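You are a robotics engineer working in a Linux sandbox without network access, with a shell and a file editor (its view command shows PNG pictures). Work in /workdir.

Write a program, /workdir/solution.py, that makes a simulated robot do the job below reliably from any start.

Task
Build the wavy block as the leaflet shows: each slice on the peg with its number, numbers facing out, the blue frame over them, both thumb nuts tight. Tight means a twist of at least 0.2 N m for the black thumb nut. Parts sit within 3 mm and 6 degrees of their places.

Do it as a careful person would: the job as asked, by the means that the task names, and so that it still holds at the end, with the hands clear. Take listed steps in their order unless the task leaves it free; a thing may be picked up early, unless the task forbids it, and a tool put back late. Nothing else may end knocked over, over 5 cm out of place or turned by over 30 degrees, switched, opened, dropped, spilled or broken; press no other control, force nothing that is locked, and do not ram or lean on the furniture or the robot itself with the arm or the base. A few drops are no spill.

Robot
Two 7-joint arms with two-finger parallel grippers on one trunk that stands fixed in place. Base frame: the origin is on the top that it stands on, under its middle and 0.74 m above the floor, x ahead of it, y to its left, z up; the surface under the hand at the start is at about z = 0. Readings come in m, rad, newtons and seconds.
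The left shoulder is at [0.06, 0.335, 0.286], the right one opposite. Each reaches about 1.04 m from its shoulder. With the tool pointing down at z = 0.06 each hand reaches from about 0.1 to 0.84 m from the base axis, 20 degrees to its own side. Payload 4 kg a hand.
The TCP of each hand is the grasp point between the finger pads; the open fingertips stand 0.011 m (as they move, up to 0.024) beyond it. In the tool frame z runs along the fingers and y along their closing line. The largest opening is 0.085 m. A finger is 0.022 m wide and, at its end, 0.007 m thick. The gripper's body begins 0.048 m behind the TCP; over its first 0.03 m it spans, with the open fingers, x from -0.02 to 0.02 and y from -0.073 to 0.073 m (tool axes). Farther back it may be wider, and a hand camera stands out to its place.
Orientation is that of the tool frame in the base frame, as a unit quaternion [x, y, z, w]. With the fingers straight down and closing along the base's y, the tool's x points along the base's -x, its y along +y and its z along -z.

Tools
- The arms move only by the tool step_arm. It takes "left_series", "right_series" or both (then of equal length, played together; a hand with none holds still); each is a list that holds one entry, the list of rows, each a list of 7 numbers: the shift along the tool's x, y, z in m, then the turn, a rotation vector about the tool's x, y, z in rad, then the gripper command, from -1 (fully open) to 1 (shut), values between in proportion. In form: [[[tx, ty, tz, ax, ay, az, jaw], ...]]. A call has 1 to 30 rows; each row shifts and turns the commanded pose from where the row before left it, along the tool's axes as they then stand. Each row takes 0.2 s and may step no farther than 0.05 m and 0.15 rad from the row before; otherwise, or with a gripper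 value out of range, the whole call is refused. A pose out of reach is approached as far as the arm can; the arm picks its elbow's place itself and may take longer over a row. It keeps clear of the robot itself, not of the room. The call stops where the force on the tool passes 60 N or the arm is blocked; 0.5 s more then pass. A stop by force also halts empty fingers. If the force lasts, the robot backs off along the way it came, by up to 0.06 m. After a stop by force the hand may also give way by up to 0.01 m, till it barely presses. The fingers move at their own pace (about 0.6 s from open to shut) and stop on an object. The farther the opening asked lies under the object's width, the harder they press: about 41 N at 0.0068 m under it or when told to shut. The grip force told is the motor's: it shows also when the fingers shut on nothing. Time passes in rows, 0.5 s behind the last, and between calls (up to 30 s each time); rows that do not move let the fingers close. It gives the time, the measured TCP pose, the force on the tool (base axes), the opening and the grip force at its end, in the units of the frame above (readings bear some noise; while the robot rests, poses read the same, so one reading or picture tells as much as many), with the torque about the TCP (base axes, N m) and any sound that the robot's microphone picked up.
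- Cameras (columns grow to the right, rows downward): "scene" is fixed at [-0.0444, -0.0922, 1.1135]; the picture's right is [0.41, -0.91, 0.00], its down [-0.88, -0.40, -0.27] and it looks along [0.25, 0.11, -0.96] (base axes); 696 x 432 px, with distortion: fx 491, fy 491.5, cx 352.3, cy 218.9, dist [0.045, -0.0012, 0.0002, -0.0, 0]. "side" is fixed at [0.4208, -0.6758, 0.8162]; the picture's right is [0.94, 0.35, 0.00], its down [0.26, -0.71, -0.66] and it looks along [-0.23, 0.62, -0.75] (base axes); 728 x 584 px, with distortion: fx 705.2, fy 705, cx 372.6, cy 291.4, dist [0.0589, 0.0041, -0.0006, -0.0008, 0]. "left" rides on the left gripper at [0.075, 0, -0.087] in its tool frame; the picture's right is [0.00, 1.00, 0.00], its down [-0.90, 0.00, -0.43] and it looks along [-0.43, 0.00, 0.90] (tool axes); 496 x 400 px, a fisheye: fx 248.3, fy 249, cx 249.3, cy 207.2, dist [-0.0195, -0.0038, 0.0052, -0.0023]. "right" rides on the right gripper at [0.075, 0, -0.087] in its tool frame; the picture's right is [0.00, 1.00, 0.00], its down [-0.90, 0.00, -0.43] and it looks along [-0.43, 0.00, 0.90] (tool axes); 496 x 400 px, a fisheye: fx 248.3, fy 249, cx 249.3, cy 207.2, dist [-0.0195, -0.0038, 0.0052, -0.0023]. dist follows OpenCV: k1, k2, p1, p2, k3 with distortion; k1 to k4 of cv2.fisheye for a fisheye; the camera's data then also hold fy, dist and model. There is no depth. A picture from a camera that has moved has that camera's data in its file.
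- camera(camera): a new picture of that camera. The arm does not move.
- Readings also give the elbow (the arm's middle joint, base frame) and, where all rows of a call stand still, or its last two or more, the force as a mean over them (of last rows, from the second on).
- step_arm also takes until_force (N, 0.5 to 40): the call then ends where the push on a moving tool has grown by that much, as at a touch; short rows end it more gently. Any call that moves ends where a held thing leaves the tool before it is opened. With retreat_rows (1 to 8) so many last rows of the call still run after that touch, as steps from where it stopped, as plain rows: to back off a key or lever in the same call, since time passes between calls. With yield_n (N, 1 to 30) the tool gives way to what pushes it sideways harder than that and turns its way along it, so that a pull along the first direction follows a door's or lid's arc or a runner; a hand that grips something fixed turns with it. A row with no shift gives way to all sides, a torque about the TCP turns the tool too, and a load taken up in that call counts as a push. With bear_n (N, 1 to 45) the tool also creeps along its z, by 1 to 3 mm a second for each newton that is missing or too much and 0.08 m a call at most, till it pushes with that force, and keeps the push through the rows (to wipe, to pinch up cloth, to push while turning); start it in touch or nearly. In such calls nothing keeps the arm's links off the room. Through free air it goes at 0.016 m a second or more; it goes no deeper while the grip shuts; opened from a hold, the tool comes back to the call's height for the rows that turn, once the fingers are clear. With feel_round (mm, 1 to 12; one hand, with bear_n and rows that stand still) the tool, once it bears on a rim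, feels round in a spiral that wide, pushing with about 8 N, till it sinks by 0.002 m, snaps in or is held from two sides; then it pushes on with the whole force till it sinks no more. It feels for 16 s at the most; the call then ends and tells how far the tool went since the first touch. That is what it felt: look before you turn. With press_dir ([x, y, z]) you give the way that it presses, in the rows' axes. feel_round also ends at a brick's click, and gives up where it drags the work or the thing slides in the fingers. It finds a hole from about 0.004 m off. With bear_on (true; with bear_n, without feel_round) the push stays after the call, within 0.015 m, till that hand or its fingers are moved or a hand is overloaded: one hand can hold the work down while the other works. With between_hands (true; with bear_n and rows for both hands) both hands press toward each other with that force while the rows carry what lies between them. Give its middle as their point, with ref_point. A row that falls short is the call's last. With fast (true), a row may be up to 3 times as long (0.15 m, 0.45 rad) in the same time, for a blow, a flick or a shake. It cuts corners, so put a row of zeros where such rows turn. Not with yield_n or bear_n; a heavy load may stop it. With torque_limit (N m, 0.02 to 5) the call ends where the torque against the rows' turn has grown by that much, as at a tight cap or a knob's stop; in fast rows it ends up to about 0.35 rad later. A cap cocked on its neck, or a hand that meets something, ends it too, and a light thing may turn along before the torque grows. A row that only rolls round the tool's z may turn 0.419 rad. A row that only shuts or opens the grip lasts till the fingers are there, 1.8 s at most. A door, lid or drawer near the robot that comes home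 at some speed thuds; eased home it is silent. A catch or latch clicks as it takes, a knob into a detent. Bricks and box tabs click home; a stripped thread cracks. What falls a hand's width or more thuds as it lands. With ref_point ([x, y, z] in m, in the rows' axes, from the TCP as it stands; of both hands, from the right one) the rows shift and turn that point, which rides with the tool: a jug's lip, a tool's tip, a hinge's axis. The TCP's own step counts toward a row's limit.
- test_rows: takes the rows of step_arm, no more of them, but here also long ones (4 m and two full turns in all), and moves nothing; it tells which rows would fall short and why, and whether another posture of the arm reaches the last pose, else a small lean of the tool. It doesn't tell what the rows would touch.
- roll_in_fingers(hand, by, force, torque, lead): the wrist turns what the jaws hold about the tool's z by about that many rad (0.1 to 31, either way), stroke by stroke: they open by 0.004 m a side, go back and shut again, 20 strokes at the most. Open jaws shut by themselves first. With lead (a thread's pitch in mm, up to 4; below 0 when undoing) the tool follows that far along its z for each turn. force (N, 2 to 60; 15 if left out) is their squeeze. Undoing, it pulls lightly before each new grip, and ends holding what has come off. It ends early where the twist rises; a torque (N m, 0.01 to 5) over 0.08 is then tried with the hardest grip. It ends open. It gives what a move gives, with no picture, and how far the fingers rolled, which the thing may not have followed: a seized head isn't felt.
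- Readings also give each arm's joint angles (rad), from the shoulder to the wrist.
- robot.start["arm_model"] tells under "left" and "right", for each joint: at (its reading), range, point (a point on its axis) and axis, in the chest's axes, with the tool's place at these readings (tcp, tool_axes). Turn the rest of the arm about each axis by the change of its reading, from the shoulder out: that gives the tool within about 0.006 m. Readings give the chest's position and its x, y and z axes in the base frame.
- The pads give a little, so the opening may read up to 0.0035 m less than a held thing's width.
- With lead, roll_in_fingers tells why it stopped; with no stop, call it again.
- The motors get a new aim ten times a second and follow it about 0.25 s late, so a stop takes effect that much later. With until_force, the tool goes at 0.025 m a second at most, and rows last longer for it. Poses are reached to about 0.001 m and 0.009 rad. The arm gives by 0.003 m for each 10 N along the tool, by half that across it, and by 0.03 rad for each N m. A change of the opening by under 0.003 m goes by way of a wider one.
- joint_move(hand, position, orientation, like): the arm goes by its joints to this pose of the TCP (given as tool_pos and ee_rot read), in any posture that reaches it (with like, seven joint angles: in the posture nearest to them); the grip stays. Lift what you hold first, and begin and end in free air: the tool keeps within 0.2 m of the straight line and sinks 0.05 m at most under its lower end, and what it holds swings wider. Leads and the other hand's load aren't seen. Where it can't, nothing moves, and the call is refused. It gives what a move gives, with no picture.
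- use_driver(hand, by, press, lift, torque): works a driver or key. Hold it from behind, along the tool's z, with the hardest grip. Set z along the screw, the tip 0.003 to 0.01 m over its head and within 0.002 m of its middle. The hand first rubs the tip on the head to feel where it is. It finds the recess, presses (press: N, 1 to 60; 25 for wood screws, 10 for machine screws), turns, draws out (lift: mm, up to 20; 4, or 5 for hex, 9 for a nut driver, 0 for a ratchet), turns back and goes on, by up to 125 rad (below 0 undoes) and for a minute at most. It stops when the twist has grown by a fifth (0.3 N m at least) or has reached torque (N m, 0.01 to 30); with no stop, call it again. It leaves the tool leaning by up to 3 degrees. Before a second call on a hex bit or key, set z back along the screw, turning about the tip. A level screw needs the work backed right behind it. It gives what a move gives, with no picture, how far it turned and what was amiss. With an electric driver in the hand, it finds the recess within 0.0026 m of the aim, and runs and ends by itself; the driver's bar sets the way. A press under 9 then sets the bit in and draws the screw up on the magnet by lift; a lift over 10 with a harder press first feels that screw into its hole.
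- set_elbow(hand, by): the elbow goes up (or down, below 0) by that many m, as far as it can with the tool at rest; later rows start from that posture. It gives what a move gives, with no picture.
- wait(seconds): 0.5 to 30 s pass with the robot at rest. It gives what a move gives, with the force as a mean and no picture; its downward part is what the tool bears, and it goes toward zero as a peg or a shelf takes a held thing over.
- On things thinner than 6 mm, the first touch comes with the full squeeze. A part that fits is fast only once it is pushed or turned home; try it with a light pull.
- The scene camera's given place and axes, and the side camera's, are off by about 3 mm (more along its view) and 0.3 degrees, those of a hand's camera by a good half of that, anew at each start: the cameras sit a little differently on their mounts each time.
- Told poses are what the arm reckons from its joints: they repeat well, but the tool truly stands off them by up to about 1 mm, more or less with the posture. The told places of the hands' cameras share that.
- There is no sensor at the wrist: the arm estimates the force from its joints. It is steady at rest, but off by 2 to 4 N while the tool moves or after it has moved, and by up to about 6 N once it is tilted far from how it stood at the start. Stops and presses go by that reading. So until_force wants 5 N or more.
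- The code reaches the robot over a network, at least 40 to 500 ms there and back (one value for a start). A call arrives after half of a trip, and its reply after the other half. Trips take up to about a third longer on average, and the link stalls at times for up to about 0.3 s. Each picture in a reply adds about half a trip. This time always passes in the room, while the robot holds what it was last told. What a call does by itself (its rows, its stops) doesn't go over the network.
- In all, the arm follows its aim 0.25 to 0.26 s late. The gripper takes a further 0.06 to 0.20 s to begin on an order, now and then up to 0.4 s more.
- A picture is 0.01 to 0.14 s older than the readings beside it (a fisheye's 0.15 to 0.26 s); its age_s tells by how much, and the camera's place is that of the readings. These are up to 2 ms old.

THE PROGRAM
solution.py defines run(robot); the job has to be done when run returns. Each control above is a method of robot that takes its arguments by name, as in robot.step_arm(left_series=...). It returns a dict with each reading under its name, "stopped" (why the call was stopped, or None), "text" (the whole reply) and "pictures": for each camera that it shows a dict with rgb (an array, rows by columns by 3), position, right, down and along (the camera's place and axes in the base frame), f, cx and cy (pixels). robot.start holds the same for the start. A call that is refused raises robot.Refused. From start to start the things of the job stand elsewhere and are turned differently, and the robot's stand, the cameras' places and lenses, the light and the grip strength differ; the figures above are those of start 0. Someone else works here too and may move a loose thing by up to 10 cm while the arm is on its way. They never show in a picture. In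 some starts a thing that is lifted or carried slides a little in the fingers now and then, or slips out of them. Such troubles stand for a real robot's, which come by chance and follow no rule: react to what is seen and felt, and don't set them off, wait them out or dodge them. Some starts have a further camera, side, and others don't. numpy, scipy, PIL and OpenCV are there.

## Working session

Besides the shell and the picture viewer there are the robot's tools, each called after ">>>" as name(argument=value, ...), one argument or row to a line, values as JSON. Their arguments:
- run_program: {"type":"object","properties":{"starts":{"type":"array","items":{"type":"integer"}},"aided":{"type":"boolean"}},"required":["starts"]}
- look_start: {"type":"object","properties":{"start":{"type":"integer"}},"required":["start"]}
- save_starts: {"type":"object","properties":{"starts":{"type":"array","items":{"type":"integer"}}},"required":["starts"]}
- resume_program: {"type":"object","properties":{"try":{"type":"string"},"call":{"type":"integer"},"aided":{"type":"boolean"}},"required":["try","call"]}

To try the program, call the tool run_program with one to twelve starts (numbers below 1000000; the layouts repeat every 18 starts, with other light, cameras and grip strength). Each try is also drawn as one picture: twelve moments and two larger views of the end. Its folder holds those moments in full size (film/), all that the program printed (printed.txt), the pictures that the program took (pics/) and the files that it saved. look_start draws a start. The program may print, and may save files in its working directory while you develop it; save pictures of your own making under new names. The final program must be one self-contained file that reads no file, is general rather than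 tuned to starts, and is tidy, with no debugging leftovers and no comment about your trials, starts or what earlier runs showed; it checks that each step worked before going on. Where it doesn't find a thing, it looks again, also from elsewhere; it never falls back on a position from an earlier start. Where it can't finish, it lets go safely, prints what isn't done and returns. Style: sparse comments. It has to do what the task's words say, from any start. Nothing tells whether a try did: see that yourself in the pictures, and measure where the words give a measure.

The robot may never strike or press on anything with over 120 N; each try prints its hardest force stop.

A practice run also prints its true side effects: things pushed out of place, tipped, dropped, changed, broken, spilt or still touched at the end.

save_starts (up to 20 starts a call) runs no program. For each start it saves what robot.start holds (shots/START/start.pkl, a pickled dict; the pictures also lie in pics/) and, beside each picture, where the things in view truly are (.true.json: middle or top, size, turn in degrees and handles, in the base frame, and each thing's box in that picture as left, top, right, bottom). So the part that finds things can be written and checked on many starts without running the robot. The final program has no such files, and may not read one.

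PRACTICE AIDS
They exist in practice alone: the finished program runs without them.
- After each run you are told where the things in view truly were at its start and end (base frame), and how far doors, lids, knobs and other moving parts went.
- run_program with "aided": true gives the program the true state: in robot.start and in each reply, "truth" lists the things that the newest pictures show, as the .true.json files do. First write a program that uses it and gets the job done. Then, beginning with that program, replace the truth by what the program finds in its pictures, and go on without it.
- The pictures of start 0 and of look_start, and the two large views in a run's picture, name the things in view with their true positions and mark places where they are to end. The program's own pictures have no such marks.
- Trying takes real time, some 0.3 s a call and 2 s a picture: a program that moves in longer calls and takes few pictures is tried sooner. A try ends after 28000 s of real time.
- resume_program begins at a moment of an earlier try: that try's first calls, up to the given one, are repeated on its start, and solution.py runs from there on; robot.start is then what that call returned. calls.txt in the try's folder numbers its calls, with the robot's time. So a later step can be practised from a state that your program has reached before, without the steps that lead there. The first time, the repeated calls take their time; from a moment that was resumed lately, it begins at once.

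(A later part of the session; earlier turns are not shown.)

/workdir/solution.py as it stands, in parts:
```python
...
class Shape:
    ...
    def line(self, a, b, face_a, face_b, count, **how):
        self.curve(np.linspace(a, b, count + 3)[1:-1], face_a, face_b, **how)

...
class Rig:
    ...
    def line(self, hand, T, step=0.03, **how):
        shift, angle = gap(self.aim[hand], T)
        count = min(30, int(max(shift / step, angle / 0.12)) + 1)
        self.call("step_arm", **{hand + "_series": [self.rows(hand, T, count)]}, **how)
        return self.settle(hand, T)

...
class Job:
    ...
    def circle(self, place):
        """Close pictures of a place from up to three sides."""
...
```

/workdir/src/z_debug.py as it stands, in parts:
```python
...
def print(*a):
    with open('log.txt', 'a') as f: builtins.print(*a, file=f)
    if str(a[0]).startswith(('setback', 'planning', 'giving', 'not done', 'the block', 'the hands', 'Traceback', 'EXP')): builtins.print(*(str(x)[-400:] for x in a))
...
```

>>> run_program(
  starts=[90,91,92,93,94,95,96,97,98,99,100,101],
)

```text
start 90: the program ran to its end; ended at 1013 s after 344 calls; force stops 0; side effects: none; picture: runs/037_start90/film.png
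truly, at the start (base frame, m): block slice middle [0.488, -0.202, 0.026], turned 75.0 degrees; block slice middle [0.113, 0.08, 0.022], turned -122.0 degrees; block slice middle [0.194, -0.174, 0.029], turned 64.0 degrees; block slice middle [0.347, 0.303, 0.034], turned -67.0 degrees; block slice middle [0.435, -0.287, 0.035], turned 168.0 degrees; block slice middle [0.281, -0.225, 0.034], turned -123.0 degrees; block slice middle [0.334, 0.42, 0.029], turned -28.0 degrees; block slice middle [0.202, 0.449, 0.027], turned 51.0 degrees; blue clamp frame middle [0.423, 0.06, 0.007], turned -88.0 degrees; black thumb nut middle [0.199, 0.213, 0.008], turned -46.0 degrees; black thumb nut middle [0.176, -0.241, 0.008], turned -80.0 degrees; filament spool middle [0.605, -0.41, 0.033], turned 90.0 degrees; leaflet middle [0.583, 0.048, 0.133], turned -90.0 degrees
truly, at the end (base frame, m): block slice middle [0.29, 0.125, 0.037], turned -90.0 degrees; block slice middle [0.29, 0.107, 0.034], turned -90.0 degrees; block slice middle [0.29, 0.088, 0.04], turned -90.0 degrees; block slice middle [0.29, 0.07, 0.046], turned -90.0 degrees; block slice middle [0.29, 0.051, 0.047], turned -90.0 degrees; block slice middle [0.29, 0.032, 0.046], turned -90.0 degrees; block slice middle [0.29, 0.014, 0.041], turned -90.0 degrees; block slice middle [0.29, -0.005, 0.039], turned -90.0 degrees; blue clamp frame middle [0.29, 0.06, 0.027], turned -90.0 degrees; black thumb nut middle [0.29, 0.174, 0.041], turned 81.0 degrees; black thumb nut middle [0.29, -0.054, 0.041], turned -45.0 degrees; leaflet middle [0.583, 0.048, 0.133], turned -90.0 degrees
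the block is built

start 91: the program ran to its end; ended at 1063 s after 333 calls; force stops 0; side effects: none; picture: runs/037_start91/film.png
truly, at the start (base frame, m): block slice middle [0.317, -0.319, 0.026], turned 64.0 degrees; block slice middle [0.304, 0.089, 0.022], turned 79.0 degrees; block slice middle [0.425, -0.516, 0.029], turned -24.0 degrees; block slice middle [0.404, 0.103, 0.034], turned -88.0 degrees; block slice middle [0.383, -0.428, 0.035], turned -91.0 degrees; block slice middle [0.159, -0.445, 0.034], turned -88.0 degrees; block slice middle [0.412, 0.227, 0.029], turned -82.0 degrees; block slice middle [0.076, 0.123, 0.027], turned 89.0 degrees; blue clamp frame middle [0.155, -0.125, 0.007], turned 84.0 degrees; black thumb nut middle [0.536, 0.098, 0.008], turned -160.0 degrees; black thumb nut middle [0.266, -0.549, 0.008], turned -50.0 degrees; leaflet middle [0.604, -0.198, 0.133], turned -85.0 degrees; filament spool middle [0.605, -0.61, 0.033], turned 90.0 degrees
truly, at the end (base frame, m): block slice middle [0.29, -0.075, 0.037], turned -90.0 degrees; block slice middle [0.29, -0.094, 0.034], turned -90.0 degrees; block slice middle [0.29, -0.112, 0.04], turned -90.0 degrees; block slice middle [0.29, -0.131, 0.046], turned -90.0 degrees; block slice middle [0.29, -0.149, 0.047], turned -90.0 degrees; block slice middle [0.29, -0.168, 0.046], turned -90.0 degrees; block slice middle [0.29, -0.186, 0.041], turned -90.0 degrees; block slice middle [0.29, -0.205, 0.039], turned -90.0 degrees; blue clamp frame middle [0.29, -0.14, 0.027], turned 90.0 degrees; black thumb nut middle [0.29, -0.254, 0.041], turned -137.0 degrees; black thumb nut middle [0.29, -0.026, 0.041], turned -169.0 degrees; leaflet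 middle [0.604, -0.198, 0.133], turned -85.0 degrees; filament spool middle [0.605, -0.61, 0.033], turned 90.0 degrees
the block is built

start 92: the program ran to its end; ended at 1045 s after 376 calls; force stops 0; side effects: none; picture: runs/037_start92/film.png
truly, at the start (base frame, m): block slice middle [0.517, -0.174, 0.026], turned 117.0 degrees; block slice middle [0.287, 0.278, 0.022], turned -82.0 degrees; block slice middle [0.216, -0.302, 0.029], turned 150.0 degrees; block slice middle [0.444, 0.398, 0.034], turned -80.0 degrees; block slice middle [0.162, 0.036, 0.035], turned -141.0 degrees; block slice middle [0.218, -0.151, 0.034], turned -111.0 degrees; block slice middle [0.324, 0.446, 0.029], turned 72.0 degrees; block slice middle [0.16, 0.144, 0.027], turned 172.0 degrees; blue clamp frame middle [0.424, 0.041, 0.007], turned -87.0 degrees; black thumb nut middle [0.066, 0.183, 0.008], turned 147.0 degrees; black thumb nut middle [0.141, -0.229, 0.008], turned 115.0 degrees; leaflet middle [0.6, 0.098, 0.133], turned -84.0 degrees; filament spool middle [0.605, -0.41, 0.033], turned 90.0 degrees
truly, at the end (base frame, m): block slice middle [0.29, 0.125, 0.037], turned -90.0 degrees; block slice middle [0.29, 0.106, 0.034], turned -90.0 degrees; block slice middle [0.29, 0.088, 0.04], turned -90.0 degrees; block slice middle [0.29, 0.069, 0.046], turned -90.0 degrees; block slice middle [0.29, 0.051, 0.047], turned -90.0 degrees; block slice middle [0.29, 0.032, 0.046], turned -90.0 degrees; block slice middle [0.29, 0.014, 0.041], turned -90.0 degrees; block slice middle [0.29, -0.005, 0.039], turned -90.0 degrees; blue clamp frame middle [0.291, 0.061, 0.027], turned -90.0 degrees; black thumb nut middle [0.29, -0.054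, 0.041], turned -60.0 degrees; black thumb nut middle [0.29, 0.174, 0.041], turned 127.0 degrees; leaflet middle [0.601, 0.098, 0.133], turned -85.0 degrees; filament spool middle [0.605, 0.53, 0.033], turned 90.0 degrees
setback: the slice slipped out of the fingers
the block is built

start 93: the program ran to its end; ended at 1026 s after 334 calls; force stops 0; side effects: none; picture: runs/037_start93/film.png
truly, at the start (base frame, m): block slice middle [0.408, -0.348, 0.026], turned -131.0 degrees; block slice middle [0.186, 0.343, 0.022], turned -140.0 degrees; block slice middle [0.167, -0.024, 0.029], turned -153.0 degrees; block slice middle [0.367, 0.319, 0.034], turned -81.0 degrees; block slice middle [0.577, -0.192, 0.035], turned -24.0 degrees; block slice middle [0.294, -0.239, 0.034], turned -91.0 degrees; block slice middle [0.277, 0.27, 0.029], turned 155.0 degrees; block slice middle [0.435, 0.152, 0.027], turned -97.0 degrees; blue clamp frame middle [0.399, -0.038, 0.007], turned -82.0 degrees; black thumb nut middle [0.391, 0.261, 0.008], turned -150.0 degrees; black thumb nut middle [0.255, -0.194, 0.008], turned -171.0 degrees; leaflet middle [0.607, 0.078, 0.133], turned -95.0 degrees; filament spool middle [0.605, -0.41, 0.033], turned 90.0 degrees
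truly, at the end (base frame, m): block slice middle [0.29, 0.125, 0.037], turned -90.0 degrees; block slice middle [0.29, 0.106, 0.034], turned -90.0 degrees; block slice middle [0.29, 0.088, 0.04], turned -90.0 degrees; block slice middle [0.29, 0.07, 0.046], turned -90.0 degrees; block slice middle [0.29, 0.051, 0.047], turned -90.0 degrees; block slice middle [0.29, 0.032, 0.046], turned -89.0 degrees; block slice middle [0.29, 0.014, 0.041], turned -90.0 degrees; block slice middle [0.29, -0.005, 0.039], turned -90.0 degrees; blue clamp frame middle [0.291, 0.061, 0.027], turned -90.0 degrees; black thumb nut middle [0.29, 0.174, 0.041], turned -51.0 degrees; black thumb nut middle [0.29, -0.054, 0.041], turned 161.0 degrees; leaflet middle [0.607, 0.078, 0.133], turned -95.0 degrees
the block is built

start 94: the program ran to its end; ended at 1012 s after 322 calls; force stops 0; side effects: none; picture: runs/037_start94/film.png
truly, at the start (base frame, m): block slice middle [0.399, -0.209, 0.026], turned 142.0 degrees; block slice middle [0.141, 0.237, 0.022], turned -117.0 degrees; block slice middle [0.187, 0.071, 0.029], turned -69.0 degrees; block slice middle [0.464, 0.385, 0.034], turned -110.0 degrees; block slice middle [0.509, -0.212, 0.035], turned 168.0 degrees; block slice middle [0.253, -0.252, 0.034], turned -117.0 degrees; block slice middle [0.174, 0.356, 0.029], turned -60.0 degrees; block slice middle [0.34, 0.355, 0.027], turned 94.0 degrees; blue clamp frame middle [0.421, 0.152, 0.007], turned -82.0 degrees; black thumb nut middle [0.198, 0.299, 0.008], turned -71.0 degrees; black thumb nut middle [0.214, -0.178, 0.008], turned 76.0 degrees; leaflet middle [0.613, 0.073, 0.133], turned -86.0 degrees; filament spool middle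 [0.605, -0.41, 0.033], turned 90.0 degrees
truly, at the end (base frame, m): block slice middle [0.29, 0.125, 0.037], turned -90.0 degrees; block slice middle [0.29, 0.106, 0.034], turned -90.0 degrees; block slice middle [0.29, 0.088, 0.04], turned -90.0 degrees; block slice middle [0.29, 0.069, 0.046], turned -90.0 degrees; block slice middle [0.29, 0.051, 0.047], turned -90.0 degrees; block slice middle [0.29, 0.032, 0.046], turned -90.0 degrees; block slice middle [0.29, 0.014, 0.041], turned -90.0 degrees; block slice middle [0.29, -0.005, 0.039], turned -90.0 degrees; blue clamp frame middle [0.291, 0.06, 0.027], turned -90.0 degrees; black thumb nut middle [0.29, -0.054, 0.041], turned 66.0 degrees; black thumb nut middle [0.29, 0.174, 0.041], turned 40.0 degrees; leaflet middle [0.613, 0.073, 0.133], turned -86.0 degrees; filament spool middle [0.605, 0.53, 0.033], turned 90.0 degrees
the block is built

start 95: the program ran to its end; ended at 871 s after 321 calls; force stops 0; side effects: none; picture: runs/037_start95/film.png
truly, at the start (base frame, m): block slice middle [0.195, -0.002, 0.026], turned 95.0 degrees; block slice middle [0.195, 0.109, 0.022], turned -119.0 degrees; block slice middle [0.428, -0.32, 0.029], turned -25.0 degrees; block slice middle [0.277, 0.373, 0.034], turned -70.0 degrees; block slice middle [0.264, -0.336, 0.035], turned -140.0 degrees; block slice middle [0.376, -0.203, 0.034], turned -130.0 degrees; block slice middle [0.2, 0.324, 0.029], turned -97.0 degrees; block slice middle [0.165, 0.189, 0.027], turned -20.0 degrees; blue clamp frame middle [0.417, 0.086, 0.007], turned -91.0 degrees; black thumb nut middle [0.348, 0.352, 0.008], turned 146.0 degrees; black thumb nut middle [0.238, -0.268, 0.008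], turned -34.0 degrees; filament spool middle [0.605, -0.41, 0.033], turned 90.0 degrees; leaflet middle [0.588, 0.018, 0.133], turned -89.0 degrees
truly, at the end (base frame, m): block slice middle [0.29, 0.125, 0.037], turned -90.0 degrees; block slice middle [0.29, 0.106, 0.034], turned -90.0 degrees; block slice middle [0.29, 0.088, 0.04], turned -90.0 degrees; block slice middle [0.29, 0.069, 0.046], turned -90.0 degrees; block slice middle [0.29, 0.051, 0.047], turned -89.0 degrees; block slice middle [0.29, 0.032, 0.046], turned -90.0 degrees; block slice middle [0.29, 0.014, 0.041], turned -90.0 degrees; block slice middle [0.29, -0.005, 0.039], turned -89.0 degrees; blue clamp frame middle [0.291, 0.061, 0.027], turned -90.0 degrees; black thumb nut middle [0.29, 0.174, 0.041], turned -106.0 degrees; black thumb nut middle [0.29, -0.054, 0.041], turned -60.0 degrees; leaflet middle [0.588, 0.018, 0.133], turned -89.0 degrees; filament spool middle [0.605, 0.53, 0.033], turned 90.0 degrees
the block is built

start 96: the program ran to its end; ended at 939 s after 336 calls; force stops 0; side effects: none; picture: runs/037_start96/film.png
truly, at the start (base frame, m): block slice middle [0.291, -0.337, 0.026], turned 87.0 degrees; block slice middle [0.188, 0.129, 0.022], turned 104.0 degrees; block slice middle [0.193, -0.143, 0.029], turned 120.0 degrees; block slice middle [0.345, 0.264, 0.034], turned -83.0 degrees; block slice middle [0.232, -0.269, 0.035], turned -162.0 degrees; block slice middle [0.158, -0.356, 0.034], turned -115.0 degrees; block slice middle [0.485, 0.229, 0.029], turned -112.0 degrees; block slice middle [0.353, 0.186, 0.027], turned 69.0 degrees; blue clamp frame middle [0.43, -0.054, 0.007], turned -89.0 degrees;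 black thumb nut middle [0.135, 0.035, 0.008], turned -53.0 degrees; black thumb nut middle [0.36, -0.346, 0.008], turned -69.0 degrees; leaflet middle [0.599, -0.063, 0.133], turned -91.0 degrees; filament spool middle [0.605, -0.51, 0.033], turned 90.0 degrees
truly, at the end (base frame, m): block slice middle [0.29, 0.025, 0.037], turned -90.0 degrees; block slice middle [0.29, 0.006, 0.034], turned -90.0 degrees; block slice middle [0.29, -0.012, 0.04], turned -90.0 degrees; block slice middle [0.29, -0.031, 0.046], turned -90.0 degrees; block slice middle [0.29, -0.049, 0.047], turned -90.0 degrees; block slice middle [0.29, -0.068, 0.046], turned -90.0 degrees; block slice middle [0.29, -0.087, 0.041], turned -90.0 degrees; block slice middle [0.29, -0.105, 0.039], turned -90.0 degrees; blue clamp frame middle [0.29, -0.04, 0.027], turned -90.0 degrees; black thumb nut middle [0.29, -0.154, 0.041], turned -12.0 degrees; black thumb nut middle [0.29, 0.074, 0.041], turned 127.0 degrees; leaflet middle [0.599, -0.063, 0.133], turned -91.0 degrees; filament spool middle [0.605, -0.51, 0.033], turned 90.0 degrees
planning anew: the slice has moved
the block is built

start 97: the program ran to its end; ended at 1144 s after 377 calls; force stops 0; side effects: none; picture: runs/037_start97/film.png
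truly, at the start (base frame, m): block slice middle [0.36, -0.051, 0.026], turned -6.0 degrees; block slice middle [0.148, 0.534, 0.022], turned -162.0 degrees; block slice middle [0.125, 0.0, 0.029], turned -140.0 degrees; block slice middle [0.307, 0.501, 0.034], turned -65.0 degrees; block slice middle [0.136, -0.199, 0.035], turned 95.0 degrees; block slice middle [0.388, -0.145, 0.034], turned -64.0 degrees; block slice middle [0.339, 0.574, 0.029], turned 76.0 degrees; block slice middle [0.448, 0.48, 0.027], turned -79.0 degrees; blue clamp frame middle [0.423, 0.16, 0.007], turned -88.0 degrees; black thumb nut middle [0.324, 0.422, 0.008], turned -48.0 degrees; black thumb nut middle [0.303, -0.221, 0.008], turned -91.0 degrees; leaflet middle [0.587, 0.097, 0.133], turned -87.0 degrees; filament spool middle [0.605, 0.63, 0.033], turned 90.0 degrees; filament spool middle [0.605, -0.31, 0.033], turned 90.0 degrees
truly, at the end (base frame, m): block slice middle [0.29, 0.225, 0.037], turned -90.0 degrees; block slice middle [0.29, 0.206, 0.034], turned -90.0 degrees; block slice middle [0.29, 0.188, 0.04], turned -90.0 degrees; block slice middle [0.29, 0.169, 0.046], turned -90.0 degrees; block slice middle [0.29, 0.151, 0.047], turned -90.0 degrees; block slice middle [0.29, 0.132, 0.046], turned -90.0 degrees; block slice middle [0.29, 0.113, 0.041], turned -90.0 degrees; block slice middle [0.29, 0.095, 0.039], turned -90.0 degrees; blue clamp frame middle [0.29, 0.159, 0.027], turned -90.0 degrees; black thumb nut middle [0.29, 0.046, 0.041], turned -82.0 degrees; black thumb nut middle [0.29, 0.274, 0.041], turned 168.0 degrees; leaflet middle [0.587, 0.097, 0.133], turned -87.0 degrees; filament spool middle [0.605, 0.63, 0.033], turned 90.0 degrees
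setback: the slice slipped out of the fingers
setback: the frame slipped out of the fingers
the block is built

start 98: the program ran to its end; ended at 1207 s after 465 calls; force stops 0; side effects: none; picture: runs/037_start98/film.png
truly, at the start (base frame, m): block slice middle [0.324, -0.216, 0.026], turned -46.0 degrees; block slice middle [-0.039, 0.239, 0.022], turned 27.0 degrees; block slice middle [0.071, -0.109, 0.029], turned -141.0 degrees; block slice middle [0.19, 0.399, 0.034], turned -87.0 degrees; block slice middle [0.056, -0.194, 0.035], turned 68.0 degrees; block slice middle [0.17, -0.183, 0.034], turned -72.0 degrees; block slice middle [0.265, 0.528, 0.029], turned -26.0 degrees; block slice middle [0.193, 0.309, 0.027], turned 77.0 degrees; blue clamp frame middle [0.323, 0.053, 0.007], turned -90.0 degrees; black thumb nut middle [0.105, 0.034, 0.008], turned -78.0 degrees; black thumb nut middle [0.281, -0.349, 0.008], turned 37.0 degrees; leaflet middle [0.49, -0.024, 0.133], turned -90.0 degrees; filament spool middle [0.505, -0.41, 0.033], turned 90.0 degrees
truly, at the end (base frame, m): block slice middle [0.19, 0.125, 0.037], turned -90.0 degrees; block slice middle [0.19, 0.107, 0.034], turned -90.0 degrees; block slice middle [0.19, 0.088, 0.04], turned -90.0 degrees; block slice middle [0.19, 0.07, 0.046], turned -90.0 degrees; block slice middle [0.19, 0.051, 0.047], turned -90.0 degrees; block slice middle [0.19, 0.032, 0.046], turned -90.0 degrees; block slice middle [0.19, 0.013, 0.041], turned -90.0 degrees; block slice middle [0.19, -0.005, 0.039], turned -90.0 degrees; blue clamp frame middle [0.191, 0.06, 0.027], turned -90.0 degrees; black thumb nut middle [0.19, 0.174, 0.041], turned -22.0 degrees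; black thumb nut middle [0.19, -0.054, 0.041], turned 160.0 degrees; leaflet middle [0.49, -0.024, 0.133], turned -90.0 degrees; filament spool middle [0.505, 0.53, 0.033], turned 90.0 degrees
setback: the slice slipped out of the fingers
planning anew: the slice has moved
planning anew: the nut is not as it seemed
the block is built

start 99: the program ran to its end; ended at 1040 s after 344 calls; force stops 0; side effects: none; picture: runs/037_start99/film.png
truly, at the start (base frame, m): block slice middle [0.322, -0.174, 0.026], turned 85.0 degrees; block slice middle [0.144, 0.244, 0.022], turned 152.0 degrees; block slice middle [0.1, -0.097, 0.029], turned -30.0 degrees; block slice middle [0.46, 0.333, 0.034], turned -78.0 degrees; block slice middle [0.411, -0.198, 0.035], turned 90.0 degrees; block slice middle [0.162, -0.19, 0.034], turned -74.0 degrees; block slice middle [0.298, 0.384, 0.029], turned -161.0 degrees; block slice middle [0.329, 0.502, 0.027], turned -73.0 degrees; blue clamp frame middle [0.445, 0.031, 0.007], turned -95.0 degrees; black thumb nut middle [0.335, 0.284, 0.008], turned -84.0 degrees; black thumb nut middle [0.267, -0.317, 0.008], turned 78.0 degrees; leaflet middle [0.627, 0.102, 0.133], turned -88.0 degrees; filament spool middle [0.605, -0.41, 0.033], turned 90.0 degrees
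truly, at the end (base frame, m): block slice middle [0.29, 0.125, 0.037], turned -90.0 degrees; block slice middle [0.29, 0.106, 0.034], turned -90.0 degrees; block slice middle [0.29, 0.088, 0.04], turned -89.0 degrees; block slice middle [0.29, 0.069, 0.046], turned -90.0 degrees; block slice middle [0.29, 0.051, 0.047], turned -90.0 degrees; block slice middle [0.29, 0.032, 0.046], turned -90.0 degrees; block slice middle [0.29, 0.013, 0.041], turned -90.0 degrees; block slice middle [0.29, -0.005, 0.039], turned -90.0 degrees; blue clamp frame middle [0.291, 0.06, 0.027], turned -90.0 degrees; black thumb nut middle [0.29, -0.054, 0.041], turned 159.0 degrees; black thumb nut middle [0.29, 0.174, 0.041], turned -86.0 degrees; filament spool middle [0.605, 0.53, 0.033], turned 90.0 degrees; leaflet middle [0.627, 0.102, 0.133], turned -88.0 degrees
the block is built

start 100: the program ran to its end; ended at 959 s after 353 calls; force stops 0; side effects: none; picture: runs/037_start100/film.png
truly, at the start (base frame, m): block slice middle [0.316, -0.382, 0.026], turned 111.0 degrees; block slice middle [0.245, 0.198, 0.022], turned 150.0 degrees; block slice middle [0.406, -0.397, 0.029], turned 175.0 degrees; block slice middle [0.362, 0.254, 0.034], turned -69.0 degrees; block slice middle [0.24, -0.486, 0.035], turned 79.0 degrees; block slice middle [0.179, -0.311, 0.034], turned -70.0 degrees; block slice middle [0.076, -0.112, 0.029], turned -106.0 degrees; block slice middle [0.144, 0.202, 0.027], turned 173.0 degrees; blue clamp frame middle [0.375, -0.149, 0.007], turned -96.0 degrees; black thumb nut middle [0.422, 0.161, 0.008], turned -43.0 degrees; black thumb nut middle [0.244, -0.327, 0.008], turned 171.0 degrees; filament spool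 middle [0.555, -0.56, 0.033], turned 90.0 degrees; leaflet middle [0.552, -0.109, 0.133], turned -93.0 degrees
truly, at the end (base frame, m): block slice middle [0.24, -0.025, 0.037], turned -90.0 degrees; block slice middle [0.24, -0.044, 0.034], turned -90.0 degrees; block slice middle [0.24, -0.062, 0.04], turned -90.0 degrees; block slice middle [0.24, -0.08, 0.046], turned -90.0 degrees; block slice middle [0.24, -0.099, 0.047], turned -90.0 degrees; block slice middle [0.24, -0.118, 0.046], turned -90.0 degrees; block slice middle [0.24, -0.136, 0.041], turned -90.0 degrees; block slice middle [0.24, -0.155, 0.039], turned -91.0 degrees; blue clamp frame middle [0.24, -0.091, 0.027], turned -90.0 degrees; black thumb nut middle [0.24, 0.024, 0.041], turned -171.0 degrees; black thumb nut middle [0.24, -0.204, 0.041], turned -162.0 degrees; leaflet middle [0.552, -0.109, 0.133], turned -93.0 degrees
the block is built

start 101: the program ran to its end; ended at 916 s after 330 calls; force stops 0; side effects: none; picture: runs/037_start101/film.png
truly, at the start (base frame, m): block slice middle [0.275, -0.31, 0.026], turned -52.0 degrees; block slice middle [0.151, -0.066, 0.022], turned 171.0 degrees; block slice middle [0.514, -0.296, 0.029], turned 121.0 degrees; block slice middle [0.344, 0.18, 0.034], turned -85.0 degrees; block slice middle [0.358, -0.263, 0.035], turned -56.0 degrees; block slice middle [0.188, -0.209, 0.034], turned -119.0 degrees; block slice middle [0.184, 0.17, 0.029], turned -103.0 degrees; block slice middle [0.395, 0.268, 0.027], turned -58.0 degrees; blue clamp frame middle [0.427, -0.04, 0.007], turned -91.0 degrees; black thumb nut middle [0.296, 0.326, 0.008], turned -82.0 degrees; black thumb nut middle [0.42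, -0.327, 0.008], turned 29.0 degrees; leaflet middle [0.597, -0.024, 0.133], turned -93.0 degrees; filament spool middle [0.605, -0.51, 0.033], turned 90.0 degrees
truly, at the end (base frame, m): block slice middle [0.29, 0.025, 0.037], turned -90.0 degrees; block slice middle [0.29, 0.007, 0.034], turned -90.0 degrees; block slice middle [0.29, -0.012, 0.04], turned -90.0 degrees; block slice middle [0.29, -0.03, 0.046], turned -90.0 degrees; block slice middle [0.29, -0.049, 0.047], turned -90.0 degrees; block slice middle [0.29, -0.068, 0.046], turned -90.0 degrees; block slice middle [0.29, -0.087, 0.041], turned -90.0 degrees; block slice middle [0.29, -0.105, 0.039], turned -90.0 degrees; blue clamp frame middle [0.29, -0.039, 0.027], turned -90.0 degrees; black thumb nut middle [0.29, -0.154, 0.041], turned 17.0 degrees; black thumb nut middle [0.29, 0.074, 0.041], turned -111.0 degrees; leaflet middle [0.597, -0.024, 0.133], turned -93.0 degrees
planning anew: the slice is not as it seemed
the block is built
```

```bash
cd /workdir && cmp solution.py runs/037_start101/solution.py && echo "solution.py is the build that ran" && python3 - <<'E'
import glob,cv2,json,numpy as np
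fs=sorted(glob.glob('runs/037_start92/pics/*_scene.png'))
print(len(fs),[f.split('/')[-1] for f in fs])
film=sorted(glob.glob('runs/037_start92/film/*.png'))
a,b=cv2.imread(film[0]),cv2.imread(film[-1])
print(a.shape,film[0],film[-1])
ga,gb=[cv2.cvtColor(x,cv2.COLOR_BGR2GRAY) for x in (a,b)]
p=cv2.goodFeaturesToTrack(ga,600,0.02,5)
q,st,err=cv2.calcOpticalFlowPyrLK(ga,gb,p,None,winSize=(15,15),maxLevel=1)
out=b.copy()
good=(st[:,0]==1)&(err[:,0]<6)
for u,v in zip(p[good,0],q[good,0]):
    cv2.line(out,tuple(u.astype(int)),tuple((u+10*(v-u)).astype(int)),(0,0,255),1); cv2.circle(out,tuple(u.astype(int)),1,(0,255,255),-1)
d=np.linalg.norm(q-p,axis=2)[good,0]
print(good.sum(),np.percentile(d,[25,50,75,90]))
cv2.imwrite('leaflet92.png',np.hstack([a,out]))
E
cat runs/037_start92/printed.txt; grep -c slipped runs/03[67]_start*/printed.txt | grep -v ":0"
```

```text
solution.py is the build that ran
4 ['000_scene.png', '013_scene.png', '027_scene.png', '229_scene.png']
(400, 640, 3) runs/037_start92/film/00_0s.png runs/037_start92/film/11_1045s.png
88 [0.06564569 0.15166825 0.23775017 0.3261219 ]
setback: the slice slipped out of the fingers
the block is built
runs/036_start81/printed.txt:1
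runs/036_start85/printed.txt:3
runs/036_start86/printed.txt:1
runs/036_start89/printed.txt:1
runs/037_start92/printed.txt:1
runs/037_start97/printed.txt:2
runs/037_start98/printed.txt:1
```

View /workdir/runs/037_start92/film.png

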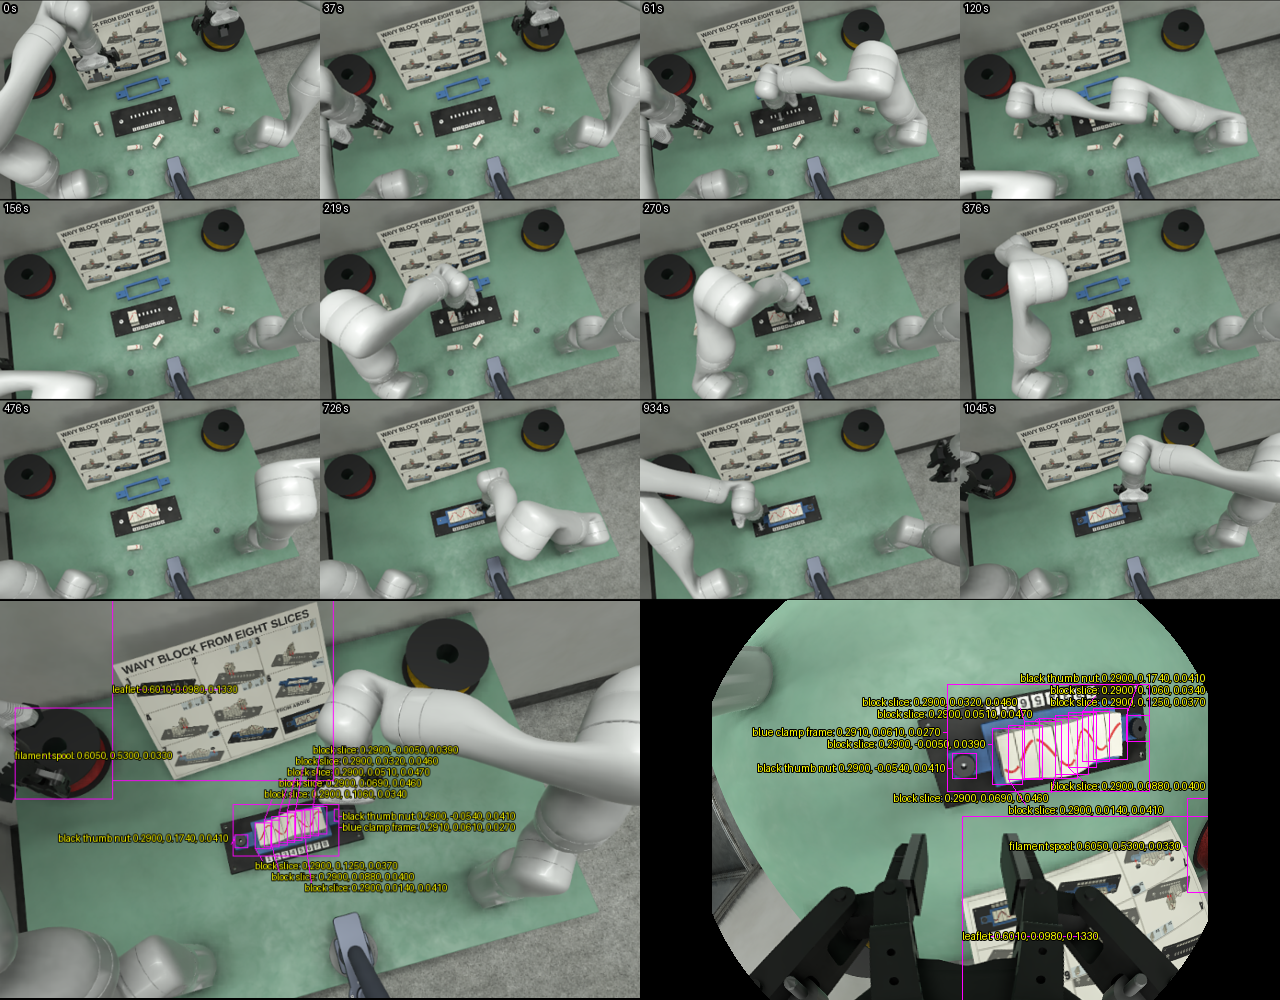

